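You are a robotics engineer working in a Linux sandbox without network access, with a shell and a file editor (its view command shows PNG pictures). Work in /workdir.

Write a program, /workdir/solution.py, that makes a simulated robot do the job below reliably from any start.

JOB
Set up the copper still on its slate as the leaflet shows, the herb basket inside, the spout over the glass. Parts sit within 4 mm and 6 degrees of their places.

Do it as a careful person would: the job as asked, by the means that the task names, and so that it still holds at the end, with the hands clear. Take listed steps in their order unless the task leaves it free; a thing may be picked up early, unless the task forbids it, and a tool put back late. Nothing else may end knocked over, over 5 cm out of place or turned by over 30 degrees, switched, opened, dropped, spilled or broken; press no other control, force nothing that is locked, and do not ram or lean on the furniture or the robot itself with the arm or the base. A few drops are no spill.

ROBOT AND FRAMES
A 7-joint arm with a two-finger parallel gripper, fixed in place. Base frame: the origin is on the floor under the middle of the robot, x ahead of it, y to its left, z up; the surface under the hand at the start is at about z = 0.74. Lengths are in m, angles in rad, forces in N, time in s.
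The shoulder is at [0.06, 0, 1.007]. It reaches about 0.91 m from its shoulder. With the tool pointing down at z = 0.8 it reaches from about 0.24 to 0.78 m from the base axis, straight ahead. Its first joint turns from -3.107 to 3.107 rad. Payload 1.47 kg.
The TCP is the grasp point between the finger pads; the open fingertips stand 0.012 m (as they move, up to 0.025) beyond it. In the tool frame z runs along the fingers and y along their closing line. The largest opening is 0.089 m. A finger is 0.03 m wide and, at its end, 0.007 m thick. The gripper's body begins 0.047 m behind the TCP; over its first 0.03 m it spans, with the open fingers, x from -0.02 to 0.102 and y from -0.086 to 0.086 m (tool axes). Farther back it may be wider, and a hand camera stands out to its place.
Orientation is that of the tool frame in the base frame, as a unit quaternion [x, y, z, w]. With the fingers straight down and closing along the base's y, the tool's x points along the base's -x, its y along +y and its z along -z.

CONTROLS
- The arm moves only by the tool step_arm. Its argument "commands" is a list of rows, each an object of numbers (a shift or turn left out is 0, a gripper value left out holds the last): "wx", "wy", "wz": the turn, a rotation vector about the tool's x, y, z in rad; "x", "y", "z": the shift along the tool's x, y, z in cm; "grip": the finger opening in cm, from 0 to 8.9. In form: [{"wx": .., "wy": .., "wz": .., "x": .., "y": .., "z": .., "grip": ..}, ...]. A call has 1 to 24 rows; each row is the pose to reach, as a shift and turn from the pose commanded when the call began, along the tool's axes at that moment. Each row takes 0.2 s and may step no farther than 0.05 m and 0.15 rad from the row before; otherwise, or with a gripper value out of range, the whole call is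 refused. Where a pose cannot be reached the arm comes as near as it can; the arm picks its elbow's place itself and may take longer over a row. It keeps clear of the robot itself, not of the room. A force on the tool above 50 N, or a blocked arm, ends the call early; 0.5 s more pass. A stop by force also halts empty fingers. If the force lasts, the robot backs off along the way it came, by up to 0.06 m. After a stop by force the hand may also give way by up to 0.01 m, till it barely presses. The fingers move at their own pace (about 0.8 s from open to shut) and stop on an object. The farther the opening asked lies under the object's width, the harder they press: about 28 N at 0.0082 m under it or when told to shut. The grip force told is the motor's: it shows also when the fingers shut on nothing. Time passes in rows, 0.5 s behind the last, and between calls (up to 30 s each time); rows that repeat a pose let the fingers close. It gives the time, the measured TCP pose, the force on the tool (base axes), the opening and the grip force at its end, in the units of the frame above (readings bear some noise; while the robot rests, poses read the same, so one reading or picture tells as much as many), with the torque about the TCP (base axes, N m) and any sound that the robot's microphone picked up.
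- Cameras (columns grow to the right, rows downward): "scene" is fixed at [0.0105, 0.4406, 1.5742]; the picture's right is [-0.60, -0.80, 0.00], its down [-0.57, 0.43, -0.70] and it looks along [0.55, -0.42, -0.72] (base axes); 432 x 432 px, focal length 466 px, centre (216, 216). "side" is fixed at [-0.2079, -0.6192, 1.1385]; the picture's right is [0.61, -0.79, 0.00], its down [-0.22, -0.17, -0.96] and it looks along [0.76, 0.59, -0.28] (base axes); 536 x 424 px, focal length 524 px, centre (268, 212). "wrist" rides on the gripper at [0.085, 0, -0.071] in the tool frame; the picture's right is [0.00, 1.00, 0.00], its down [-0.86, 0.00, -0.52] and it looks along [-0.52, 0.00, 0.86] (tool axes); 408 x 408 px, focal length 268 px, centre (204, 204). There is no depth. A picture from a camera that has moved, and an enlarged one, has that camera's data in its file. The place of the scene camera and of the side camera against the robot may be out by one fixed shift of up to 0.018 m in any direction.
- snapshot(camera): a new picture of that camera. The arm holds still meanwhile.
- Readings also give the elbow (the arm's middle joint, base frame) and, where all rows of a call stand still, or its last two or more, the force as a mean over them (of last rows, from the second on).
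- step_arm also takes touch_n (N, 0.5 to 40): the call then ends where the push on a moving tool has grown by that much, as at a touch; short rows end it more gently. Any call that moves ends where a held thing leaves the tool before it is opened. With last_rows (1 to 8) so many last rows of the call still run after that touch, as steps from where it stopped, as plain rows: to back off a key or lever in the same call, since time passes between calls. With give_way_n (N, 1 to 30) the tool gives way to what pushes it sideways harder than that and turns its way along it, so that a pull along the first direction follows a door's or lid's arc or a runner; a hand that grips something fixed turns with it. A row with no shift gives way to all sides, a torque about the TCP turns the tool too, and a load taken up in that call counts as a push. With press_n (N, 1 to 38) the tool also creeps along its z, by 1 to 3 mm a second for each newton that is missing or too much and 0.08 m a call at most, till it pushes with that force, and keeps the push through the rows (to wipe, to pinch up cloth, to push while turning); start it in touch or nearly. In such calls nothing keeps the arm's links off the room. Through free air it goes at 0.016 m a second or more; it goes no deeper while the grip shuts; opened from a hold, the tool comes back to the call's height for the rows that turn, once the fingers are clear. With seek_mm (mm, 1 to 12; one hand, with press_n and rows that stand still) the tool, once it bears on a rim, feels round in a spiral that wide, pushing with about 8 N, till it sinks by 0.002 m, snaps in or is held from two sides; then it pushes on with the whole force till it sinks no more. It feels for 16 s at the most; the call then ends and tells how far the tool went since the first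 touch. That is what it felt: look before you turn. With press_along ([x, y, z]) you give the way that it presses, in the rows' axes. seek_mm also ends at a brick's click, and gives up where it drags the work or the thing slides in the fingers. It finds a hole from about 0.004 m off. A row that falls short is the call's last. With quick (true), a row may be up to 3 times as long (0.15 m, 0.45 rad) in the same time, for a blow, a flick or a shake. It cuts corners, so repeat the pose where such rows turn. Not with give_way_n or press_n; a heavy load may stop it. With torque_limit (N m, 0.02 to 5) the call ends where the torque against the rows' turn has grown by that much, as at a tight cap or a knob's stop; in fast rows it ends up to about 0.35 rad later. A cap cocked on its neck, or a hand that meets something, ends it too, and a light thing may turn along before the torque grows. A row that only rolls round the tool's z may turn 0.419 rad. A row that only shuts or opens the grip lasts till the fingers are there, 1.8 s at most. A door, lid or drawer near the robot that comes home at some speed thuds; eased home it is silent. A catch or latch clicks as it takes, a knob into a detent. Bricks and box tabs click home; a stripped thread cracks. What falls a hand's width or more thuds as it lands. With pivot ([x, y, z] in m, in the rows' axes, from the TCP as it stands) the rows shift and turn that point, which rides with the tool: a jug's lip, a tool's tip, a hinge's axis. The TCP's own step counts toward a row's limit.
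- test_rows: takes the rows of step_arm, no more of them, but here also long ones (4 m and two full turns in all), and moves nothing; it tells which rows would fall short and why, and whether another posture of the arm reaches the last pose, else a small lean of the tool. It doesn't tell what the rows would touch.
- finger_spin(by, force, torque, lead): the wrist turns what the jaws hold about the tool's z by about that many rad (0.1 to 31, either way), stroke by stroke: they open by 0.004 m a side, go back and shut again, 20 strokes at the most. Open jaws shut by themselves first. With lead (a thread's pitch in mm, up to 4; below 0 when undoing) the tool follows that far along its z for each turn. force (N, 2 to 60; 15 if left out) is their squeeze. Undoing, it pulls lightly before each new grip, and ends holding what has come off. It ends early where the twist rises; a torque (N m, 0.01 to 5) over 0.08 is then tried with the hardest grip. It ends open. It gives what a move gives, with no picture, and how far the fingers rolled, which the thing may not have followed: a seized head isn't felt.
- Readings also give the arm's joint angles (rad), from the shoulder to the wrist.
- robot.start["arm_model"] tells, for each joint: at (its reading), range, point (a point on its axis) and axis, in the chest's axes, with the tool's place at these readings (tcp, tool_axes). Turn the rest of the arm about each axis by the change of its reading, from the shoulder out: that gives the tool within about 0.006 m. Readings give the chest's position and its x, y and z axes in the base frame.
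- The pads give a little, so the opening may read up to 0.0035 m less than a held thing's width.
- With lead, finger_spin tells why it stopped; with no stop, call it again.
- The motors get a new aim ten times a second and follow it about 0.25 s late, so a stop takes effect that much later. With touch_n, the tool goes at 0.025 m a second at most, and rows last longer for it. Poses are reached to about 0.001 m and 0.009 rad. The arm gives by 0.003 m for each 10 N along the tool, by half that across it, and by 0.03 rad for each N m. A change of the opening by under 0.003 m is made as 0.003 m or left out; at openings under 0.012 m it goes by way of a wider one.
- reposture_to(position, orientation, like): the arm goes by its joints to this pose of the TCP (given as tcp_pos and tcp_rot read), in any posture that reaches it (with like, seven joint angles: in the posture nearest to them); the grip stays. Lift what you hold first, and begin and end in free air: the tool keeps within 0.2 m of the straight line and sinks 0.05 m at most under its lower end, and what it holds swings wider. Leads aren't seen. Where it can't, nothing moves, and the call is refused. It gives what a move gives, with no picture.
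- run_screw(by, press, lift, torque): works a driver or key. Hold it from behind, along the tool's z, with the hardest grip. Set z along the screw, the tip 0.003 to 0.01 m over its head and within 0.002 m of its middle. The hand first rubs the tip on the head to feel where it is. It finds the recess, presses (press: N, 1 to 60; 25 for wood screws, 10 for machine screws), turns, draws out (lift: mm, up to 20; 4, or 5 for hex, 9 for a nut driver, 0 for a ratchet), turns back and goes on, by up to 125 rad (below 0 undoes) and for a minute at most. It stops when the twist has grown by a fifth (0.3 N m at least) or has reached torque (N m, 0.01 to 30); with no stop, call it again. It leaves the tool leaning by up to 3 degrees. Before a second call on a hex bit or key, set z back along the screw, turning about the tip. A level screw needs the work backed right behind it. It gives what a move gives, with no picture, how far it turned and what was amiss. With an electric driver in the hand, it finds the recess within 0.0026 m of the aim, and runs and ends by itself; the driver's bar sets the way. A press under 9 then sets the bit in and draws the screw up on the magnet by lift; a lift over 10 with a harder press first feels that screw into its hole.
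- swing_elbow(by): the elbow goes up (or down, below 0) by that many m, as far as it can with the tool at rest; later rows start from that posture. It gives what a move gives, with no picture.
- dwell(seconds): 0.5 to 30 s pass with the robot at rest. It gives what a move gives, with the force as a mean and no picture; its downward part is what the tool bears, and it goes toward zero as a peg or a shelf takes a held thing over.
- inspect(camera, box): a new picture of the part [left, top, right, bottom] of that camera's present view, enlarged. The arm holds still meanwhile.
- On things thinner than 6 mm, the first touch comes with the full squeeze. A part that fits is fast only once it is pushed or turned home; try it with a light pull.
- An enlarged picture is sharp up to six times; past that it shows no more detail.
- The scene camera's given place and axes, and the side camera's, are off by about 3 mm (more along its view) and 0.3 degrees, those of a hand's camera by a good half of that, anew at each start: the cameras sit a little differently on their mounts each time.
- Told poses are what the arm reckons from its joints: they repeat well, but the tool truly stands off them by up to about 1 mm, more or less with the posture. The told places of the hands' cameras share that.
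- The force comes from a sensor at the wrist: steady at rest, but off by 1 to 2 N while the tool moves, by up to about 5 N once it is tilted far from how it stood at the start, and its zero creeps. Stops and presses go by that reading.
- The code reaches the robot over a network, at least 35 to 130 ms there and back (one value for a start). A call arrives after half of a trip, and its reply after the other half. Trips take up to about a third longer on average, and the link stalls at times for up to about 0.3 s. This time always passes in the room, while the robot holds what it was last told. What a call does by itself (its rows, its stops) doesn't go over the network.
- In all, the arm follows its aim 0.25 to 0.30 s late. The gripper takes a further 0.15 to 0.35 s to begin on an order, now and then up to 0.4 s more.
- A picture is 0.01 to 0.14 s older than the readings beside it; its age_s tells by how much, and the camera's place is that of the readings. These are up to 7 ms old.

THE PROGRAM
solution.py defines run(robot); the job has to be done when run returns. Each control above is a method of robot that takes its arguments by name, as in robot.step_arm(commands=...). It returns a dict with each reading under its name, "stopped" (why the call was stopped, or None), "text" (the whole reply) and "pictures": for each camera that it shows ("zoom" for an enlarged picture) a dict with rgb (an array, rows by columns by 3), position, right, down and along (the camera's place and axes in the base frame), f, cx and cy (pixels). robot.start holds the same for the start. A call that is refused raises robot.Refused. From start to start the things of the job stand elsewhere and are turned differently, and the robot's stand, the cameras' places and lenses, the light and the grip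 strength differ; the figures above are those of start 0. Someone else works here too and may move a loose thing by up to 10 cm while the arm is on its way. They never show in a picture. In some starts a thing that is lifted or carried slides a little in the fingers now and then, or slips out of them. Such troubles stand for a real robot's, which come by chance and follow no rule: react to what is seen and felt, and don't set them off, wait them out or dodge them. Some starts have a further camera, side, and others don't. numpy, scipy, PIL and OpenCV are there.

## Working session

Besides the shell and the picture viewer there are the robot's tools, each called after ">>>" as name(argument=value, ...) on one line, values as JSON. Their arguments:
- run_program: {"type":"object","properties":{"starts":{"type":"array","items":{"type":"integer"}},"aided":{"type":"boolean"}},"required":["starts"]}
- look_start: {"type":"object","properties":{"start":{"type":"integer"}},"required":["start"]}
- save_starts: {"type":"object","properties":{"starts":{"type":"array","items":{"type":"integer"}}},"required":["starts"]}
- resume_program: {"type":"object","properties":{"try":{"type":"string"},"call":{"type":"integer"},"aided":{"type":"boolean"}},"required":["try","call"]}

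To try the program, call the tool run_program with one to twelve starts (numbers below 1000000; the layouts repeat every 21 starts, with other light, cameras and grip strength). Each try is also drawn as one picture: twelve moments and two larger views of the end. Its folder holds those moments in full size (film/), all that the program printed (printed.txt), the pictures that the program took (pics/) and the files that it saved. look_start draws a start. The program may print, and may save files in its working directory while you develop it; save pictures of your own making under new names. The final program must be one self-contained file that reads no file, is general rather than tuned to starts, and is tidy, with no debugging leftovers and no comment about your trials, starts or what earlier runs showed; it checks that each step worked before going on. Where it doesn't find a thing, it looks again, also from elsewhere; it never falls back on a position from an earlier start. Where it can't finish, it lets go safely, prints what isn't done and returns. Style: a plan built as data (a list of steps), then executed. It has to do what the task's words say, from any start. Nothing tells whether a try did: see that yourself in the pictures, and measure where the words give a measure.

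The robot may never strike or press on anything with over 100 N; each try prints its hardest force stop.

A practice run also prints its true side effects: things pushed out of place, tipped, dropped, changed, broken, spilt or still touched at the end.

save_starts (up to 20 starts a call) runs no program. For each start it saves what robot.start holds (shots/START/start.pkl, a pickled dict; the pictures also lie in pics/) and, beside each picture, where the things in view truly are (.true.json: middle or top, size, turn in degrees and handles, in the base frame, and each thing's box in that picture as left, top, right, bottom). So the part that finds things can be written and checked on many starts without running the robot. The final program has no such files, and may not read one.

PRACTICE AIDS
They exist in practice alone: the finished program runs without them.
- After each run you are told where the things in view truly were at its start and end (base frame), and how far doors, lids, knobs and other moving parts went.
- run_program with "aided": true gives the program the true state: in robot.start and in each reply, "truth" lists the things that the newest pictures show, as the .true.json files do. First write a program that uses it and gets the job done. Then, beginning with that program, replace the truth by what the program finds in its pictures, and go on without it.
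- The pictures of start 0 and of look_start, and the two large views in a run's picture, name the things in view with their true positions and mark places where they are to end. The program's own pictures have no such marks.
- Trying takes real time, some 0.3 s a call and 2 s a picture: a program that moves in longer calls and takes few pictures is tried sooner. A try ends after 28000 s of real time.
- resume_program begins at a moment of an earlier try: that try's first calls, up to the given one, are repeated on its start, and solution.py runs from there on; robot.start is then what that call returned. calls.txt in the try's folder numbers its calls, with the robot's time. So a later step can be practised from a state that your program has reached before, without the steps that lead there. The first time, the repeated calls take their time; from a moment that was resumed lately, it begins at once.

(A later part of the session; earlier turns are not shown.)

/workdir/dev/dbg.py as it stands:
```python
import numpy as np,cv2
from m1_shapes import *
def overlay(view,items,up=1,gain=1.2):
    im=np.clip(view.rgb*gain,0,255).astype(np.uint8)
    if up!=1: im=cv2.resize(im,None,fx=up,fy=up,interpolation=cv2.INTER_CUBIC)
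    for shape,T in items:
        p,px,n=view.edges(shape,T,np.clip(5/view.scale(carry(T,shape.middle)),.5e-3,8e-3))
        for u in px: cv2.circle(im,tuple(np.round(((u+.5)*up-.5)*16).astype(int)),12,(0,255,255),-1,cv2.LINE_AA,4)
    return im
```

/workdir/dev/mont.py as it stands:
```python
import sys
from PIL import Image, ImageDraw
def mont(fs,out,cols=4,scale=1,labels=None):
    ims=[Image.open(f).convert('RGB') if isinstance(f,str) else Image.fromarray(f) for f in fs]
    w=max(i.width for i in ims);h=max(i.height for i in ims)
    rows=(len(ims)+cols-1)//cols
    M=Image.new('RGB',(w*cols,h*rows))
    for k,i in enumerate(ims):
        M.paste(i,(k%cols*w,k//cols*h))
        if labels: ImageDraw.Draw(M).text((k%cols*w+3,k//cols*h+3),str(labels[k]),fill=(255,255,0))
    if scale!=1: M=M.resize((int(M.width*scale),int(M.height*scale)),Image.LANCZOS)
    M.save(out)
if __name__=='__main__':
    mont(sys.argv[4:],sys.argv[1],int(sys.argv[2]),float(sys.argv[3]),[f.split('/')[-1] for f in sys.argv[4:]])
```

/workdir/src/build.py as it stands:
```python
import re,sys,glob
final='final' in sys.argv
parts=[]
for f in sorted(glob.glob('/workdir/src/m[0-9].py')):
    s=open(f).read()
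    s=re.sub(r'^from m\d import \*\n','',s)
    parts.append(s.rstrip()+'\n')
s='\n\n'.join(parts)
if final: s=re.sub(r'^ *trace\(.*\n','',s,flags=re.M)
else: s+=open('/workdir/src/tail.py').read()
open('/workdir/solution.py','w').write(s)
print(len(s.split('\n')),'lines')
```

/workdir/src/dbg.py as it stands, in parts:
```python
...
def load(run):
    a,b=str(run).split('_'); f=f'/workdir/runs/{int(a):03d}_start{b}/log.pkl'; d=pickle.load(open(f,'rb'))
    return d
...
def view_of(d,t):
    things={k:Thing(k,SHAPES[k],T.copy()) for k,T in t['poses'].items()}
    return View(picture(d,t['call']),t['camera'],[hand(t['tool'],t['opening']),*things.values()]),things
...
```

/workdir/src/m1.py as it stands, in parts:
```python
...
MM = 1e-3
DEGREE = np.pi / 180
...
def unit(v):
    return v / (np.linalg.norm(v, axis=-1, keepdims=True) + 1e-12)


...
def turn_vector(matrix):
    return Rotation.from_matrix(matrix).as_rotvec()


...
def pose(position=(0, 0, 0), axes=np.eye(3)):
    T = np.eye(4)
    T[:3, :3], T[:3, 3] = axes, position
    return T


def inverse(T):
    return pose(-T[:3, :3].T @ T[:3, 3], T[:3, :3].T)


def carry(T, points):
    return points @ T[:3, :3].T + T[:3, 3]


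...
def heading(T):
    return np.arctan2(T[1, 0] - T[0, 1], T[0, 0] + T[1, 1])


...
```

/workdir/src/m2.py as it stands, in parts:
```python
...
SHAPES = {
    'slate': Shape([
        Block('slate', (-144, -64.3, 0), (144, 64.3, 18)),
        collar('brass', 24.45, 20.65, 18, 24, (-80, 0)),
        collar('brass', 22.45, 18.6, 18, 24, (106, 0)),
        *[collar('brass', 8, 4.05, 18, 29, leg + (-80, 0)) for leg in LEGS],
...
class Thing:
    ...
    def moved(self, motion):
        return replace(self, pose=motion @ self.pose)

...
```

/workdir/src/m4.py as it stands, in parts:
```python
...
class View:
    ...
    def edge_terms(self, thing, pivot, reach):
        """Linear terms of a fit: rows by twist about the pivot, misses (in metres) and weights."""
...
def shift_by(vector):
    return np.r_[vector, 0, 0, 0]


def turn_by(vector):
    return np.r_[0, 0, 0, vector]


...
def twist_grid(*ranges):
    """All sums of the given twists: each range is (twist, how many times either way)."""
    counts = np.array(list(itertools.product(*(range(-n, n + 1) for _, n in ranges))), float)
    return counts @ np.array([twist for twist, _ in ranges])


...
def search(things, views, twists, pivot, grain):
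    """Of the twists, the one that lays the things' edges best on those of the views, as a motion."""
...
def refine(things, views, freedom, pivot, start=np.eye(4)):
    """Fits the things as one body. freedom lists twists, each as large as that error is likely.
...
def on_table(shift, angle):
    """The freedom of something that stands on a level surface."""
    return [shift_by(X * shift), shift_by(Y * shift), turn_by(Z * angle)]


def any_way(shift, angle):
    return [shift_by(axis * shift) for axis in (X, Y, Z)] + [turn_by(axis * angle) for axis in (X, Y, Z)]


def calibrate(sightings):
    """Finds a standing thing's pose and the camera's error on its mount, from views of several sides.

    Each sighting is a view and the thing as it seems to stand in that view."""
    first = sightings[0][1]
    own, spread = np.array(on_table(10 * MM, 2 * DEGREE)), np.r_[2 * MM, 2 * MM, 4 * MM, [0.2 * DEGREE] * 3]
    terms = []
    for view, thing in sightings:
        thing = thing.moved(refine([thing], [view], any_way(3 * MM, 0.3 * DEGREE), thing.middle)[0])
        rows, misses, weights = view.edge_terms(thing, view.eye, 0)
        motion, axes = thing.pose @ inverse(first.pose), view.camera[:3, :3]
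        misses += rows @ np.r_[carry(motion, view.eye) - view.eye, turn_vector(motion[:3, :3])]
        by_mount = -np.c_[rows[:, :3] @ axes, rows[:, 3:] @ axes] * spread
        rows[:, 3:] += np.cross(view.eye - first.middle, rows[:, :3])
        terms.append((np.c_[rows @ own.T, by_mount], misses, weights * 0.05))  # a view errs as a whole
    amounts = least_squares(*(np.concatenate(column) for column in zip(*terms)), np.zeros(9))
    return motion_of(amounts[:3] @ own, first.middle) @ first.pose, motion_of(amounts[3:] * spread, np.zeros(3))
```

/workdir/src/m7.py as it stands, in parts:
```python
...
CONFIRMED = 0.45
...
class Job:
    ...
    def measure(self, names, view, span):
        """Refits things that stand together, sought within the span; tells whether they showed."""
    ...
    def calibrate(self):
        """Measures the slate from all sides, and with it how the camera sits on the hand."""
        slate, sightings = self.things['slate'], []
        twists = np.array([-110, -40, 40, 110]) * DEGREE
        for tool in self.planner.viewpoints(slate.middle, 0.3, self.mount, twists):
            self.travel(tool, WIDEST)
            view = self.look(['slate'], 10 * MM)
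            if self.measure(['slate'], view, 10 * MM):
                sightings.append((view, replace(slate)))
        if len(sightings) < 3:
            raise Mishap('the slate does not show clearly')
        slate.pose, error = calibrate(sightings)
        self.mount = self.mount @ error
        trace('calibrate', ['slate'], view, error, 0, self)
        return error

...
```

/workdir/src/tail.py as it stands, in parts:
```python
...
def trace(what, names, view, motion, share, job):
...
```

```bash
cd /workdir; cut -c1-170 runs/010_start2/trace.txt; echo; grep -h -E "find|MISHAP|SOUND|STOP|calib" runs/010_start[013]/trace.txt | cut -c1-200
```

```text
 33 find      slate        0.39 all [0.39 0.12 0.09 0.04 0.06] err [0.44 0.86 0.  ] yaw 0.2 tilt 0/0 off [0, 23, 138, 72, 33]
 33 find      leaflet      0.38 all [0.38 0.09 0.19 0.04 0.02] err [-2.66  0.59  0.  ] yaw 0.3 tilt 0/0 off [2, 303, 306, 468, 419]
 36 measure   slate        0.50 d [ 0.12 -0.94  0.  ] r [ 0.    0.   -0.45] err [ 0.56 -0.09  0.  ] yaw -0.2 tilt 0.0/0
 39 measure   slate        0.48 d [-1.79 -0.16  0.  ] r [0.   0.   0.04] err [-1.24 -0.24  0.  ] yaw -0.2 tilt 0.0/0
 42 measure   slate        0.52 d [ 1.1  -1.22  0.  ] r [ 0.    0.   -0.08] err [-0.13 -1.46  0.  ] yaw -0.3 tilt 0.0/0
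 45 measure   slate        0.48 d [ 1.19 -0.08  0.  ] r [ 0.    0.   -0.08] err [ 1.06 -1.55  0.  ] yaw -0.4 tilt 0.0/0
 45 calibrate slate        0.00 [ 0.36 -1.51 -4.11] [-0.19 -0.06 -0.06]
 45 find      holder       0.22 all [0.22 0.15 0.04 0.04 0.04] err [ 0.89 -2.96  0.  ] yaw -0.2 tilt 0/0 off [3, 2, 23, 122, 55]
 45 find      pipe         0.35 all [0.35 0.18 0.07 0.06 0.04 0.03] err [1.46 0.35 0.  ] yaw -0.2 tilt 0/0 off [1, 16, 24, 40, 564, 560]
 45 find      boiler       0.40 all [0.4  0.11 0.08] err [0.57 1.03 0.  ] yaw -0.0 tilt 0/0 off [1, 483, 466]
 45 find      pot          0.33 all [0.33 0.31 0.33 0.31 0.31] err [ 0.93 -0.16 -0.  ] yaw 0.4 tilt 0/0 off [0, 0, 0, 0, 0]
 45 find      dome         0.40 all [0.4  0.04 0.03] err [1.64 0.13 0.  ] yaw -0.0 tilt 0/0 off [1, 592, 603]
 45 find      trivet       0.43 all [0.43 0.43 0.02 0.02 0.02] err [-0.13  0.71  0.  ] yaw 0.4 tilt 0/0 off [0, 0, 633, 638, 499]
 45 find      basket       0.31 all [0.31 0.09 0.06] err [0.13 0.18 0.  ] yaw 0.0 tilt 0/0 off [0, 345, 629]
 45 find      burner       0.36 all [0.36 0.05 0.03] err [0.85 0.66 0.  ] yaw 0.0 tilt 0/0 off [1, 817, 706]
 45 find      glass        0.29 all [0.29 0.03 0.02] err [0.5  0.36 0.  ] yaw 0.0 tilt 0/0 off [0, 751, 38]
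 45 find      thermometer  0.39 all [0.39 0.39 0.39 0.39 0.39] err [ 0.23 -0.28  0.  ] yaw -2.7 tilt 0/0 off [0, 0, 0, 0, 0]
 49 measure   burner       0.72 d [-0.44 -0.53  0.  ] r [ 0.  0. -0.] err [0.41 0.13 0.  ] yaw 0.0 tilt 0.0/0
 56 measure   burner       0.49 d [0.25 0.22 0.  ] r [ 0.  0. -0.] err [0.67 0.35 0.  ] yaw -0.0 tilt 0.0/0
 57 gripped   burner       39.20 station [26.29  0.38  0.78  3.87 -0.08  0.14]
 60 load      burner       0.86 d [-1.31  0.02  1.71] r [-0.06  0.03 -0.01] err [ 0.01 -0.55 -0.91] yaw 0.0 tilt 0.1/0
 63 measure   slate        0.69 d [-0.61  0.28  0.  ] r [0.   0.   0.17] err [-0.19  0.18  0.  ] yaw 0.1 tilt 0.0/0
 65 load      burner       0.84 d [-0.05  0.04 -0.03] r [-0.05 -0.16 -0.01] err [-0.7  -0.82 -0.98] yaw 0.0 tilt 0.2/0
 68 load      burner       0.84 d [ 0.2  -0.01 -0.21] r [ 0.01 -0.01 -0.  ] err [-0.43  0.22 -0.67] yaw 0.0 tilt 0.1/0
 68 measure   slate        0.58 d [-0.07 -0.07  0.  ] r [ 0.  0. -0.] err [-0.26  0.12  0.  ] yaw 0.1 tilt 0.0/0
 72 lowered   burner       -1.07 stopped in row 13: the force on the tool changed b
 76 measure   burner       0.84 d [ 0.97 -0.56  0.  ] r [ 0.  0. -0.] err [ 0.62 -0.44  0.  ] yaw 0.0 tilt 0.0/0
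 79 measure   glass        0.64 d [-0.62 -0.16  0.  ] r [ 0.  0. -0.] err [-0.12  0.2   0.  ] yaw 0.0 tilt 0.0/0
 86 measure   glass        0.59 d [ 0.48 -0.06  0.  ] r [ 0.  0. -0.] err [0.36 0.14 0.  ] yaw 0.0 tilt 0.0/0
 87 gripped   glass        40.80 station [21.66  0.66  0.79  8.46  0.25  0.05]
 90 load      glass        0.64 d [-0.17  0.03  0.56] r [ 0.12  0.37 -0.06] err [-0.81 -0.04 -0.96] yaw 0.0 tilt 0.4/0
 93 measure   slate+       0.34 d [-0.03 -1.15  0.  ] r [0.  0.  0.5] err [-0.29 -1.03  0.  ] yaw 0.6 tilt 0.0/0
 93 MISHAP    glass        0.00 the slate is not where it was tcp [549.8  44.5 840.8] w 40.8 {'name': 'collecting glass', 'centre': [0.55, 0.045, 0.812], 'size': [0.042, 
Traceback (most recent call last):
  File "solution.py", line 1455, in run
    try: _run(_Rec(robot))
         ~~~~^^^^^^^^^^^^^
  File "solution.py", line 1402, in run
    job.do(step)
    ~~~~~~^^^^^^
  File "solution.py", line 1386, in do
    return self.place(step, self.pick(step))
           ~~~~~~~~~~^^^^^^^^^^^^^^^^^^^^^^^
  File "solution.py", line 1359, in place
    raise Mishap('the slate is not where it was')
<run_path>.Mishap: the slate is not where it was


 33 find      slate        0.45 all [0.45 0.11 0.05 0.08 0.05] err [ 0.73 -0.93  0.  ] yaw -0.2 tilt 0/0 off [1, 29, 61, 137, 70]
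 33 find      leaflet      0.37 all [0.37 0.14 0.1  0.03 0.03] err [-0.63 -0.25 -0.  ] yaw -0.4 tilt 0/0 off [0, 300, 335, 218, 317]
 45 calibrate slate        0.00 [-0.04  0.41 -0.75] [-0.12 -0.15 -0.09]
 45 find      holder       0.27 all [0.27 0.2  0.07 0.08 0.04] err [-1.59 -1.16  0.  ] yaw 0.3 tilt 0/0 off [1, 1, 927, 936, 891]
 45 find      pipe         0.33 all [0.33 0.09 0.09 0.06 0.04 0.16] err [-1.42  0.03  0.  ] yaw 0.3 tilt 0/0 off [1, 900, 900, 874, 877, 16]
 45 find      boiler       0.43 all [0.43 0.13 0.09] err [-0.01 -0.16  0.  ] yaw 0.0 tilt 0/0 off [0, 466, 522]
 45 find      pot          0.41 all [0.41 0.41 0.41 0.41 0.09] err [-0.9   0.17 -0.  ] yaw 0.1 tilt 0/0 off [0, 0, 0, 0, 696]
 45 find      dome         0.48 all [0.48 0.1  0.01] err [-0.88  0.78  0.  ] yaw 0.0 tilt 0/0 off [1, 1079, 1055]
 45 find      trivet       0.48 all [0.48 0.48 0.01 0.03 0.01] err [-0.07 -0.57  0.  ] yaw -0.1 tilt 0/0 off [0, 0, 310, 663, 301]
 45 find      basket       0.35 all [0.35 0.08 0.14] err [-0.22 -0.47  0.  ] yaw 0.0 tilt 0/0 off [0, 152, 572]
 45 find      burner       0.36 all [0.36 0.02 0.02] err [-0.9  0.4  0. ] yaw -0.0 tilt 0/0 off [0, 644, 665]
 45 find      glass        0.31 all [0.31 0.03 0.02] err [-0.08 -0.83  0.  ] yaw -0.0 tilt 0/0 off [0, 421, 39]
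 45 find      thermometer  0.40 all [0.4  0.4  0.4  0.4  0.06] err [-0.86  1.66  0.  ] yaw 166.4 tilt 0/0 off [1, 1, 1, 1, 239]
 33 find      slate        0.43 all [0.43 0.12 0.06 0.06 0.05] err [-0.22 -0.76  0.  ] yaw 0.1 tilt 0/0 off [0, 27, 36, 71, 74]
 33 find      leaflet      0.37 all [0.37 0.16 0.08 0.06 0.05] err [-0.04  0.16  0.  ] yaw 0.0 tilt 0/0 off [0, 303, 491, 226, 446]
 45 calibrate slate        0.00 [-1.63 -0.25  3.09] [ 0.05 -0.07  0.  ]
 45 find      holder       0.27 all [0.27 0.2  0.07 0.06 0.05] err [ 1.22  0.91 -0.  ] yaw -0.4 tilt 0/0 off [1, 1, 1041, 10, 990]
 45 find      pipe         0.37 all [0.37 0.08 0.19 0.07 0.06 0.03] err [ 1.75  1.33 -0.  ] yaw -0.4 tilt 0/0 off [1, 971, 16, 986, 966, 930]
 45 find      boiler       0.39 all [0.39 0.13 0.07] err [-0.07  2.07  0.  ] yaw -0.0 tilt 0/0 off [2, 259, 487]
 45 find      pot          0.36 all [0.36 0.36 0.36 0.36 0.09] err [ 0.61  1.89 -0.  ] yaw -0.5 tilt 0/0 off [1, 1, 1, 1, 751]
 45 find      dome         0.48 all [0.48 0.17 0.12] err [0.33 1.2  0.  ] yaw -0.0 tilt 0/0 off [1, 1207, 1225]
 45 find      trivet       0.47 all [0.47 0.47 0.07 0.07 0.02] err [0.26 1.67 0.  ] yaw 0.1 tilt 0/0 off [1, 1, 726, 726, 331]
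 45 find      basket       0.35 all [0.35 0.09 0.14] err [-0.79  1.93  0.  ] yaw -0.0 tilt 0/0 off [2, 708, 815]
 45 find      burner       0.43 all [0.43 0.01 0.01] err [0.33 0.88 0.  ] yaw -0.0 tilt 0/0 off [0, 561, 621]
 45 find      glass        0.29 all [0.29 0.04 0.03] err [0.42 2.26 0.  ] yaw 0.0 tilt 0/0 off [2, 371, 471]
 45 find      thermometer  0.42 all [0.42 0.42 0.42 0.42 0.42] err [0.87 0.99 0.  ] yaw 20.6 tilt 0/0 off [1, 1, 1, 1, 1]
 33 find      slate        0.43 all [0.43 0.12 0.11 0.05 0.04] err [1.02 3.42 0.  ] yaw 0.4 tilt 0/0 off [3, 17, 141, 69, 68]
 33 find      leaflet      0.37 all [0.37 0.16 0.1  0.03 0.03] err [ 0.33  4.54 -0.  ] yaw -0.1 tilt 0/0 off [4, 303, 309, 189, 528]
 45 calibrate slate        0.00 [ 2.1   0.38 -0.87] [-0.23  0.16  0.02]
 45 find      holder       0.26 all [0.26 0.19 0.04 0.05 0.03] err [-1.38 -0.57  0.  ] yaw 0.1 tilt 0/0 off [1, 1, 61, 69, 29]
 45 find      pipe         0.34 all [0.34 0.03 0.18 0.03 0.02 0.04] err [-1.02 -0.32  0.  ] yaw -0.0 tilt 0/0 off [1, 793, 16, 788, 833, 828]
 45 find      boiler       0.37 all [0.37 0.13 0.06] err [ 0.68 -0.7   0.  ] yaw 0.0 tilt 0/0 off [0, 586, 714]
 45 find      pot          0.40 all [0.4  0.4  0.4  0.4  0.11] err [-1.38  0.33  0.  ] yaw 0.2 tilt 0/0 off [1, 1, 1, 1, 258]
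 45 find      dome         0.48 all [0.48 0.02 0.01] err [-0.29 -0.18  0.  ] yaw -0.0 tilt 0/0 off [0, 435, 438]
 45 find      trivet       0.46 all [0.46 0.46 0.05 0.05 0.02] err [ 0.01 -0.35  0.  ] yaw -0.5 tilt 0/0 off [0, 0, 273, 270, 605]
 45 find      basket       0.36 all [0.36 0.09 0.09] err [-0.57 -0.49  0.  ] yaw 0.0 tilt 0/0 off [0, 637, 426]
 45 find      burner       0.38 all [0.38 0.04 0.03] err [-0.7  -0.37  0.  ] yaw 0.0 tilt 0/0 off [0, 768, 850]
 45 find      glass        0.33 all [0.33 0.04 0.04] err [-0.07  0.23  0.  ] yaw -0.0 tilt 0/0 off [0, 205, 389]
 45 find      thermometer  0.46 all [0.45 0.44 0.46 0.46 0.15] err [-0.06 -0.2   0.  ] yaw -4.1 tilt 0/0 off [0, 0, 0, 0, 803]
```

```bash
cd /workdir/src; python dbg.py 10_2 93 56 63 68 36 86
```

```text
(no output)
```

View /workdir/pics/m.png

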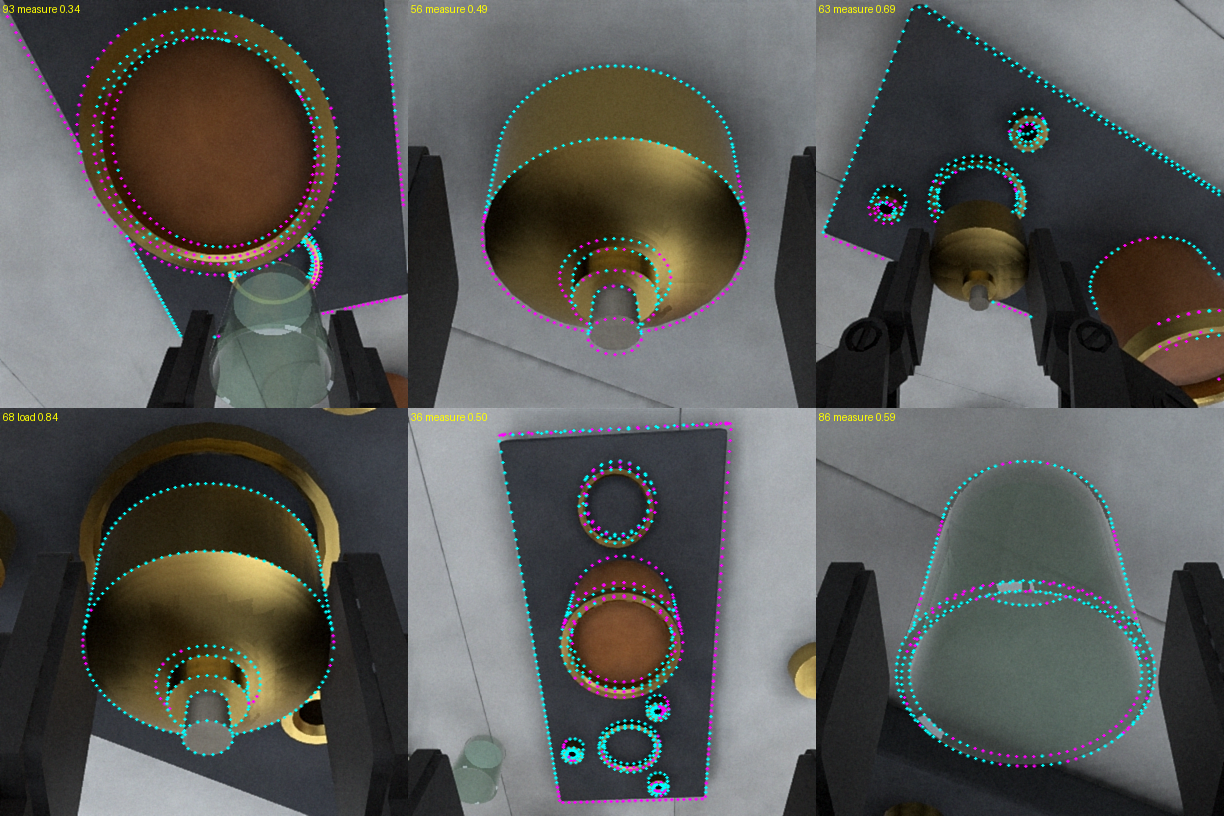

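```bash
cd /workdir/src; cat > t_depth.py <<'E'
from dbg import *
for r in sys.argv[1:]:
    d=load(r); print(r,[ (t['motion'][:3,3]/MM) for t in d['trace'] if t['what']=='calibrate'])
    rows=[]
    for t in d['trace']:
        if t['what']!='measure' or t['call']<46: continue
        v,th=view_of(d,t); things=[th[n].moved(t['motion']) for n in t['names']]
        if len(things)>1 and t['call']>120: continue
        c=things[0].middle; ray=unit(c-v.eye); best=None
        for k in (-3,0,3):
            m,sh=refine(things,[v],[shift_by(a*4*MM) for a in (X,Y,Z)]+[turn_by(Z*.5*DEGREE)],c,pose(ray*k*MM))
            if best is None or sh>best[1]: best=m,sh
        m,sh=best; dd=carry(m,c)-c
        if sh>.6: rows.append((np.linalg.norm(c-v.eye)/MM,dd[2]/MM,dd@ray/MM,sh,t['share'],t['names'][0],t['call']))
    for x in sorted(rows): print('  dist %.0f dz %.1f along %.1f share %.2f was %.2f %s %d'%x)
E
python t_depth.py 10_2 9_2 10_1 | awk 'NR%1==0' | head -90
```

```text
10_2 [array([ 0.36, -1.51, -4.11])]
  dist 126 dz -1.7 along 2.1 share 0.86 was 0.49 burner 56
  dist 134 dz -0.7 along 0.9 share 0.67 was 0.59 glass 86
  dist 138 dz -1.6 along 1.6 share 0.82 was 0.34 slate 93
  dist 178 dz -2.1 along 1.9 share 0.73 was 0.58 slate 68
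  dist 183 dz -1.3 along 1.5 share 0.83 was 0.72 burner 49
  dist 184 dz -0.4 along 0.5 share 0.86 was 0.84 burner 76
  dist 190 dz -1.4 along 1.1 share 0.79 was 0.69 slate 63
  dist 194 dz -0.4 along 0.5 share 0.66 was 0.64 glass 79
9_2 [array([ 0.16, -2.52, -5.55])]
  dist 127 dz -0.5 along 0.4 share 0.85 was 0.84 slate 86
  dist 146 dz -0.6 along 0.6 share 0.83 was 0.72 slate 81
  dist 172 dz -0.9 along 0.7 share 0.74 was 0.65 slate 136
  dist 178 dz -1.0 along 0.9 share 0.77 was 0.70 slate 58
  dist 184 dz 0.6 along -0.6 share 0.83 was 0.81 burner 66
  dist 190 dz -0.2 along 0.2 share 0.79 was 0.79 slate 53
  dist 192 dz -0.9 along 1.0 share 0.73 was 0.63 pot 237
  dist 193 dz 0.1 along -0.2 share 0.65 was 0.65 trivet 144
  dist 193 dz 0.2 along -0.2 share 0.77 was 0.76 trivet 98
  dist 193 dz -0.0 along 0.0 share 0.77 was 0.77 trivet 119
  dist 194 dz -0.5 along 0.5 share 0.75 was 0.70 pot 269
  dist 196 dz 0.6 along -0.7 share 0.75 was 0.72 glass 94
  dist 196 dz 0.6 along -0.7 share 0.68 was 0.62 glass 69
  dist 197 dz 0.3 along -0.3 share 0.79 was 0.79 thermometer 330
  dist 197 dz 0.1 along -0.2 share 0.81 was 0.81 thermometer 303
  dist 201 dz -0.1 along 0.1 share 0.85 was 0.85 basket 203
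  dist 202 dz -0.7 along 0.8 share 0.84 was 0.80 slate 254
  dist 202 dz -0.6 along 0.7 share 0.84 was 0.81 slate 261
  dist 202 dz -0.4 along 0.4 share 0.80 was 0.78 basket 177
  dist 203 dz -0.1 along 0.1 share 0.71 was 0.71 boiler 194
  dist 205 dz 0.2 along -0.3 share 0.81 was 0.80 pipe 274
  dist 206 dz 1.2 along -1.5 share 0.78 was 0.76 pipe 299
  dist 209 dz 0.6 along -0.7 share 0.78 was 0.76 dome 233
  dist 209 dz -0.4 along 0.5 share 0.76 was 0.74 dome 207
  dist 213 dz -0.1 along 0.2 share 0.68 was 0.68 boiler 173
  dist 214 dz -0.3 along 0.3 share 0.74 was 0.74 boiler 148
  dist 215 dz 0.4 along -0.4 share 0.75 was 0.75 trivet 165
  dist 217 dz -0.8 along 0.8 share 0.83 was 0.81 pot 291
  dist 221 dz -1.7 along 2.8 share 0.81 was 0.64 dome 291
  dist 227 dz 0.6 along -0.7 share 0.82 was 0.74 pipe 321
  dist 237 dz 0.5 along -0.5 share 0.70 was 0.71 boiler 224
10_1 [array([-1.63, -0.25,  3.09])]
  dist 120 dz 0.1 along -0.2 share 0.89 was 0.88 burner 57
  dist 125 dz 0.0 along -0.0 share 0.73 was 0.73 trivet 118
  dist 127 dz -0.5 along 0.6 share 0.81 was 0.74 pot 246
  dist 128 dz -0.1 along 0.2 share 0.74 was 0.74 thermometer 311
  dist 136 dz 0.0 along -0.0 share 0.88 was 0.88 pipe 277
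  dist 137 dz -0.1 along 0.1 share 0.75 was 0.74 glass 87
  dist 141 dz -0.3 along 0.3 share 0.87 was 0.86 basket 180
  dist 146 dz -0.2 along 0.2 share 0.78 was 0.76 boiler 149
  dist 155 dz -1.6 along 1.6 share 0.74 was 0.70 dome 213
  dist 163 dz -0.7 along 0.6 share 0.87 was 0.76 slate 69
  dist 175 dz -0.1 along 0.1 share 0.85 was 0.85 slate 64
  dist 176 dz 0.3 along -0.4 share 0.84 was 0.84 burner 50
  dist 177 dz 0.3 along -0.4 share 0.87 was 0.86 burner 77
  dist 183 dz 0.2 along -0.2 share 0.69 was 0.69 trivet 138
  dist 184 dz 0.2 along -0.3 share 0.78 was 0.76 trivet 111
  dist 185 dz -0.7 along 0.7 share 0.82 was 0.77 pot 239
  dist 186 dz -0.3 along 0.3 share 0.86 was 0.84 thermometer 301
  dist 186 dz 0.3 along -0.3 share 0.81 was 0.80 pot 266
  dist 187 dz -0.2 along 0.2 share 0.80 was 0.80 thermometer 304
  dist 187 dz 0.5 along -0.5 share 0.81 was 0.81 thermometer 332
  dist 189 dz 0.2 along -0.2 share 0.69 was 0.68 glass 80
  dist 191 dz 0.4 along -0.4 share 0.86 was 0.84 slate 99
  dist 192 dz 0.9 along -1.0 share 0.85 was 0.77 glass 107
  dist 196 dz 0.1 along -0.2 share 0.83 was 0.83 slate 130
  dist 198 dz -0.3 along 0.3 share 0.87 was 0.88 pipe 270
  dist 198 dz 0.6 along -0.8 share 0.87 was 0.85 pipe 297
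  dist 200 dz 0.4 along -0.4 share 0.90 was 0.90 basket 202
  dist 201 dz -0.3 along 0.3 share 0.89 was 0.89 basket 173
  dist 206 dz -0.2 along 0.2 share 0.77 was 0.77 boiler 142
  dist 207 dz -0.3 along 0.4 share 0.91 was 0.90 slate 94
  dist 207 dz 0.3 along -0.3 share 0.71 was 0.71 boiler 169
  dist 208 dz 1.2 along -1.2 share 0.79 was 0.79 trivet 161
  dist 208 dz 1.1 along -1.1 share 0.73 was 0.72 boiler 193
  dist 209 dz -0.4 along 0.4 share 0.88 was 0.87 pot 289
  dist 210 dz 1.2 along -1.2 share 0.83 was 0.74 dome 235
  dist 210 dz -1.8 along 1.8 share 0.79 was 0.75 dome 206
  dist 211 dz -0.1 along -0.7 share 0.80 was 0.79 dome 289
  dist 217 dz 1.1 along -1.2 share 0.84 was 0.80 pipe 324
  dist 223 dz 0.2 along -0.2 share 0.91 was 0.91 slate 258
```

```bash
cd /workdir/src; python - <<'E'
def sub(f,a,b,c=1):
    s=open(f).read(); assert a in s,(f,a); open(f,'w').write(s.replace(a,b,c))
s=open('m4.py').read(); a=s.index('def calibrate(sightings)')
s=s[:a]+'''def sighted(thing, view):
    """The thing as it seems to stand to a camera that may sit amiss, and the share of its edges seen."""
    pivot, ray = thing.middle, unit(thing.middle - view.eye)
    twists = twist_grid((shift_by(X * MM), 7), (shift_by(Y * MM), 7), (shift_by(ray * 2 * MM), 5),
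                        (turn_by(Z * 0.5 * DEGREE), 2))
    motion = search([thing], [view], twists, pivot, MM)
    for _ in range(2):
        motion, share = refine([thing], [view], any_way(3 * MM, 0.3 * DEGREE), pivot, motion)
    return thing.moved(motion), share


def calibrate(first, sightings):
    """Finds a standing thing's pose and the camera's error on its mount, from views of several sides.

    Each sighting is a view and the thing as it seems to stand in that view."""
    own, spread = np.array(on_table(10 * MM, 2 * DEGREE)), np.r_[2 * MM, 2 * MM, 5 * MM, [0.2 * DEGREE] * 3]
    terms = []
    for view, thing in sightings:
'''+s[s.index('        rows, misses, weights = view.edge_terms(thing, view.eye, 0)'):]
open('m4.py','w').write(s)
sub('m7.py','''            if self.measure(['slate'], view, 10 * MM):
                sightings.append((view, replace(slate)))
''','''            seen, share = sighted(slate, view)
            trace('measure', ['slate'], view, seen.pose @ inverse(slate.pose), share, self)
            if share > CONFIRMED:
                sightings.append((view, seen))
''')
sub('m7.py','calibrate(sightings)','calibrate(slate, sightings)')
E
python build.py; cat > t_cal2.py <<'E'
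from dbg import *
import time
for r in sys.argv[1:]:
    d=load(r); ts=[t for t in d['trace'] if t['what']=='measure'][:4]; si=[]; t0=time.time()
    sl=view_of(d,ts[0])[1]['slate']; sh=[]
    for t in ts:
        v,th=view_of(d,t); s,share=sighted(sl,v); si.append((v,s)); sh.append(share)
    T,err=calibrate(sl,si); sl=Thing('slate',SHAPES['slate'],T)
    for v,_ in si: v.camera=v.camera@err
    print(r,T[:3,3]*1000,heading(T)/DEGREE,err[:3,3]/MM,turn_vector(err[:3,:3])/DEGREE,np.array(sh),np.array([v.edge_terms(sl,sl.middle,0)[2].mean() for v,_ in si]),round(time.time()-t0,1))
E
python t_cal2.py 9_0 10_0 9_1 10_1 9_2 10_2 9_3 10_3
```

```text
1471 lines
9_0 [549.85   0.16 740.  ] -89.88038037502618 [-0.04  0.4  -0.72] [-0.14 -0.15 -0.08] [0.81 0.86 0.86 0.84] [0.78 0.84 0.82 0.81] 1.9
10_0 [549.71   0.23 740.  ] -89.90084343141736 [-0.03  0.4  -0.76] [-0.12 -0.15 -0.09] [0.82 0.87 0.85 0.83] [0.79 0.86 0.83 0.81] 1.8
9_1 [550.46 -49.47 740.  ] -89.9472947403549 [-1.61 -0.55  3.51] [ 0.01 -0.02  0.01] [0.88 0.89 0.9  0.88] [0.88 0.87 0.85 0.85] 1.9
10_1 [550.32 -49.35 740.  ] -89.9493815786919 [-1.64 -0.42  3.36] [ 0.02 -0.07  0.01] [0.88 0.9  0.9  0.87] [0.86 0.89 0.87 0.84] 1.7
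9_2 [550.62 150.25 740.  ] -89.9584259752647 [ 0.34 -1.96 -5.68] [-0.24 -0.04 -0.04] [0.84 0.83 0.81 0.81] [0.82 0.81 0.79 0.8 ] 1.9
10_2 [550.65 150.36 740.  ] -89.96731117618388 [ 0.38 -2.03 -5.56] [-0.27 -0.06 -0.07] [0.84 0.83 0.8  0.81] [0.79 0.77 0.78 0.8 ] 1.7
9_3 [549.8  100.26 740.  ] -90.00114503205165 [ 2.15  0.69 -1.25] [-0.18  0.12 -0.  ] [0.84 0.86 0.85 0.8 ] [0.83 0.84 0.84 0.79] 2.0
10_3 [549.74 100.21 740.  ] -90.0029979521302 [ 2.08  0.39 -0.91] [-0.23  0.16  0.02] [0.81 0.85 0.84 0.81] [0.81 0.83 0.83 0.8 ] 1.9
```

>>> run_program(starts=[2,4,5,6,7,8], aided=true)

```text
start 2: the program ran to its end; ended at 458 s after 286 calls; force stops 0; side effects: none; picture: runs/011_start2/film.png
truly, at the start (base frame, m): spirit burner middle [0.404, 0.17, 0.759], turned -25.0 degrees; collecting glass middle [0.677, 0.245, 0.762], turned 145.0 degrees; iron trivet middle [0.481, 0.544, 0.768], turned 100.0 degrees; copper boiler middle [0.638, 0.388, 0.779], turned -90.0 degrees; herb basket middle [0.381, 0.42, 0.767], turned -37.0 degrees; onion dome middle [0.308, 0.068, 0.776], turned 75.0 degrees; cooling pot middle [0.572, -0.098, 0.787], turned -169.0 degrees; swan neck pipe middle [0.665, -0.126, 0.803], turned -89.0 degrees; thermometer middle [0.704, -0.154, 0.756], turned 179.0 degrees; slate still base middle [0.55, 0.15, 0.778], turned -90.0 degrees; pipe holder middle [0.666, -0.151, 0.774], turned -89.0 degrees
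truly, at the end (base frame, m): spirit burner middle [0.55, 0.23, 0.777], turned -25.0 degrees; collecting glass middle [0.55, 0.045, 0.78], turned -173.0 degrees; iron trivet middle [0.548, 0.233, 0.786], turned 30.0 degrees; copper boiler middle [0.55, 0.23, 0.841], turned -91.0 degrees; herb basket middle [0.441, 0.429, 0.763], turned -77.0 degrees; onion dome middle [0.308, 0.068, 0.776], turned 75.0 degrees; cooling pot middle [0.572, -0.098, 0.787], turned -169.0 degrees; swan neck pipe middle [0.665, -0.126, 0.803], turned -89.0 degrees; thermometer middle [0.704, -0.154, 0.756], turned 179.0 degrees; slate still base middle [0.55, 0.15, 0.778], turned -90.0 degrees; copper still leaflet middle [0.839, 0.214, 0.873], turned -95.0 degrees; pipe holder middle [0.666, -0.151, 0.774], turned -89.0 degrees
MISHAP basket stopped in row 4: the held thing left the tool; the commanded pose is now the measured one
MISHAP basket there is no way to take the basket
MISHAP basket there is no way to take the basket
MISHAP basket there is no way to take the basket
MISHAP basket there is no way to take the basket
MISHAP basket there is no way to take the basket
<run_path>.Mishap: too many goes
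calls 287 cpu 107 sim 457

start 4: the program ran to its end; ended at 716 s after 463 calls; force stops 0; side effects: none; picture: runs/011_start4/film.png
truly, at the start (base frame, m): spirit burner middle [0.356, 0.285, 0.759], turned 171.0 degrees; collecting glass middle [0.788, -0.237, 0.762], turned -168.0 degrees; iron trivet middle [0.523, 0.488, 0.768], turned 90.0 degrees; copper boiler middle [0.654, 0.337, 0.779], turned -65.0 degrees; herb basket middle [0.443, 0.28, 0.767], turned -29.0 degrees; onion dome middle [0.473, -0.205, 0.776], turned 135.0 degrees; cooling pot middle [0.348, 0.112, 0.787], turned -171.0 degrees; swan neck pipe middle [0.575, -0.195, 0.803], turned -83.0 degrees; thermometer middle [0.583, -0.377, 0.756], turned 120.0 degrees; slate still base middle [0.55, 0.05, 0.778], turned -90.0 degrees; pipe holder middle [0.578, -0.22, 0.774], turned -83.0 degrees; copper still leaflet middle [0.839, 0.072, 0.873], turned -88.0 degrees
truly, at the end (base frame, m): spirit burner middle [0.549, 0.13, 0.777], turned 154.0 degrees; collecting glass middle [0.55, -0.057, 0.78], turned 132.0 degrees; iron trivet middle [0.549, 0.133, 0.786], turned 30.0 degrees; copper boiler middle [0.55, 0.13, 0.841], turned -98.0 degrees; herb basket middle [0.551, 0.13, 0.873], turned -45.0 degrees; onion dome middle [0.551, 0.13, 0.904], turned 165.0 degrees; cooling pot middle [0.55, -0.008, 0.855], turned -91.0 degrees; swan neck pipe middle [0.55, 0.07, 0.936], turned -91.0 degrees; thermometer middle [0.551, 0.131, 0.98], turned -91.0 degrees; slate still base middle [0.55, 0.05, 0.778], turned -90.0 degrees
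MISHAP boiler stopped in row 6: the held thing left the tool; the commanded pose is now the measured one
MISHAP dome the dome slipped out
MISHAP dome stopped in row 4: the held thing left the tool; the commanded pose is now the measured one
MISHAP dome the dome is not between the fingers
calls 464 cpu 110 sim 716

start 5: the program ran to its end; ended at 549 s after 364 calls; force stops 0; side effects: none; picture: runs/011_start5/film.png
truly, at the start (base frame, m): spirit burner middle [0.446, 0.296, 0.759], turned 65.0 degrees; collecting glass middle [0.763, -0.208, 0.762], turned -150.0 degrees; iron trivet middle [0.437, 0.449, 0.768], turned 79.0 degrees; copper boiler middle [0.682, 0.301, 0.779], turned 98.0 degrees; herb basket middle [0.653, 0.455, 0.767], turned 110.0 degrees; onion dome middle [0.567, -0.389, 0.776], turned 54.0 degrees; cooling pot middle [0.415, -0.127, 0.787], turned -162.0 degrees; swan neck pipe middle [0.669, -0.11, 0.803], turned -89.0 degrees; thermometer middle [0.539, -0.297, 0.756], turned 179.0 degrees; slate still base middle [0.55, 0.1, 0.778], turned -90.0 degrees; pipe holder middle [0.67, -0.135, 0.774], turned -89.0 degrees
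truly, at the end (base frame, m): spirit burner middle [0.55, 0.181, 0.777], turned 65.0 degrees; collecting glass middle [0.55, -0.006, 0.78], turned 150.0 degrees; iron trivet middle [0.548, 0.183, 0.786], turned 30.0 degrees; copper boiler middle [0.55, 0.18, 0.841], turned 82.0 degrees; herb basket middle [0.549, 0.179, 0.873], turned 95.0 degrees; onion dome middle [0.549, 0.18, 0.904], turned 114.0 degrees; cooling pot middle [0.55, 0.043, 0.855], turned -89.0 degrees; swan neck pipe middle [0.55, 0.121, 0.936], turned -90.0 degrees; thermometer middle [0.55, 0.181, 0.98], turned -93.0 degrees; slate still base middle [0.55, 0.1, 0.778], turned -90.0 degrees
MISHAP pipe the pipe slipped out
calls 365 cpu 92 sim 549

start 6: the program ran to its end; ended at 639 s after 391 calls; force stops 0; side effects: none; picture: runs/011_start6/film.png
truly, at the start (base frame, m): spirit burner middle [0.436, 0.312, 0.759], turned -24.0 degrees; collecting glass middle [0.532, -0.287, 0.762], turned -169.0 degrees; iron trivet middle [0.597, 0.201, 0.768], turned -138.0 degrees; copper boiler middle [0.399, 0.134, 0.779], turned 180.0 degrees; herb basket middle [0.688, 0.061, 0.767], turned -100.0 degrees; onion dome middle [0.601, -0.524, 0.776], turned 166.0 degrees; cooling pot middle [0.405, -0.438, 0.787], turned -163.0 degrees; swan neck pipe middle [0.69, -0.218, 0.803], turned -91.0 degrees; thermometer middle [0.5, -0.381, 0.756], turned -80.0 degrees; slate still base middle [0.55, -0.05, 0.778], turned -90.0 degrees; pipe holder middle [0.689, -0.243, 0.774], turned -91.0 degrees; copper still leaflet middle [0.849, -0.164, 0.873], turned -93.0 degrees
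truly, at the end (base frame, m): spirit burner middle [0.55, 0.03, 0.777], turned -52.0 degrees; collecting glass middle [0.551, -0.155, 0.78], turned 161.0 degrees; iron trivet middle [0.553, 0.03, 0.786], turned -90.0 degrees; copper boiler middle [0.55, 0.03, 0.841], turned 165.0 degrees; herb basket middle [0.55, 0.03, 0.873], turned -100.0 degrees; onion dome middle [0.55, 0.029, 0.904], turned -149.0 degrees; cooling pot middle [0.55, -0.108, 0.855], turned -89.0 degrees; swan neck pipe middle [0.55, -0.03, 0.936], turned -90.0 degrees; thermometer middle [0.55, 0.03, 0.98], turned -91.0 degrees; slate still base middle [0.55, -0.05, 0.778], turned -90.0 degrees
MISHAP burner the burner is not where it was
MISHAP burner there is no way to take the burner
MISHAP burner there is no way to take the burner
calls 392 cpu 235 sim 639

start 7: the program ran to its end; ended at 114 s after 53 calls; force stops 0; side effects: none; picture: runs/011_start7/film.png
truly, at the start (base frame, m): spirit burner middle [0.742, 0.202, 0.759], turned -155.0 degrees; collecting glass middle [0.728, 0.053, 0.762], turned -62.0 degrees; iron trivet middle [0.467, 0.331, 0.768], turned -178.0 degrees; copper boiler middle [0.692, 0.343, 0.779], turned 157.0 degrees; herb basket middle [0.575, 0.398, 0.767], turned 34.0 degrees; onion dome middle [0.64, -0.39, 0.776], turned 117.0 degrees; cooling pot middle [0.404, -0.212, 0.787], turned 81.0 degrees; swan neck pipe middle [0.694, -0.194, 0.803], turned -71.0 degrees; thermometer middle [0.48, -0.113, 0.756], turned 19.0 degrees; pipe holder middle [0.702, -0.218, 0.774], turned -71.0 degrees; slate still base middle [0.6, 0.05, 0.778], turned -90.0 degrees
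truly, at the end (base frame, m): spirit burner middle [0.666, 0.24, 0.759], turned -139.0 degrees; collecting glass middle [0.728, 0.053, 0.762], turned -62.0 degrees; iron trivet middle [0.467, 0.331, 0.768], turned -178.0 degrees; copper boiler middle [0.692, 0.343, 0.779], turned 157.0 degrees; herb basket middle [0.575, 0.398, 0.767], turned 34.0 degrees; onion dome middle [0.64, -0.39, 0.776], turned 117.0 degrees; cooling pot middle [0.404, -0.212, 0.787], turned 81.0 degrees; swan neck pipe middle [0.694, -0.194, 0.803], turned -71.0 degrees; thermometer middle [0.48, -0.113, 0.756], turned 19.0 degrees; copper still leaflet middle [0.897, 0.108, 0.873], turned -90.0 degrees; slate still base middle [0.6, 0.05, 0.778], turned -90.0 degrees; pipe holder middle [0.702, -0.218, 0.774], turned -71.0 degrees
MISHAP burner the burner is not where it was
<run_path>.Mishap: the arm fell short of its aim
calls 54 cpu 57 sim 114

start 8: the program ran to its end; ended at 494 s after 333 calls; force stops 0; side effects: none; picture: runs/011_start8/film.png
truly, at the start (base frame, m): spirit burner middle [0.642, 0.369, 0.759], turned 155.0 degrees; collecting glass middle [0.676, -0.008, 0.762], turned 26.0 degrees; iron trivet middle [0.501, 0.416, 0.768], turned 140.0 degrees; copper boiler middle [0.386, 0.255, 0.779], turned 68.0 degrees; herb basket middle [0.658, 0.275, 0.767], turned 4.0 degrees; onion dome middle [0.671, -0.403, 0.776], turned 87.0 degrees; cooling pot middle [0.474, -0.186, 0.787], turned -119.0 degrees; swan neck pipe middle [0.679, -0.185, 0.803], turned -90.0 degrees; thermometer middle [0.621, -0.29, 0.756], turned 115.0 degrees; slate still base middle [0.55, 0.05, 0.778], turned -90.0 degrees
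truly, at the end (base frame, m): spirit burner middle [0.55, 0.13, 0.777], turned 154.0 degrees; collecting glass middle [0.551, -0.055, 0.78], turned -19.0 degrees; iron trivet middle [0.549, 0.128, 0.786], turned 150.0 degrees; copper boiler middle [0.551, 0.13, 0.841], turned 38.0 degrees; herb basket middle [0.551, 0.13, 0.873], turned -11.0 degrees; onion dome middle [0.551, 0.131, 0.904], turned 132.0 degrees; cooling pot middle [0.55, -0.007, 0.855], turned -89.0 degrees; swan neck pipe middle [0.551, 0.071, 0.936], turned -91.0 degrees; thermometer middle [0.552, 0.131, 0.98], turned -90.0 degrees; slate still base middle [0.55, 0.05, 0.778], turned -90.0 degrees
calls 334 cpu 83 sim 494
```

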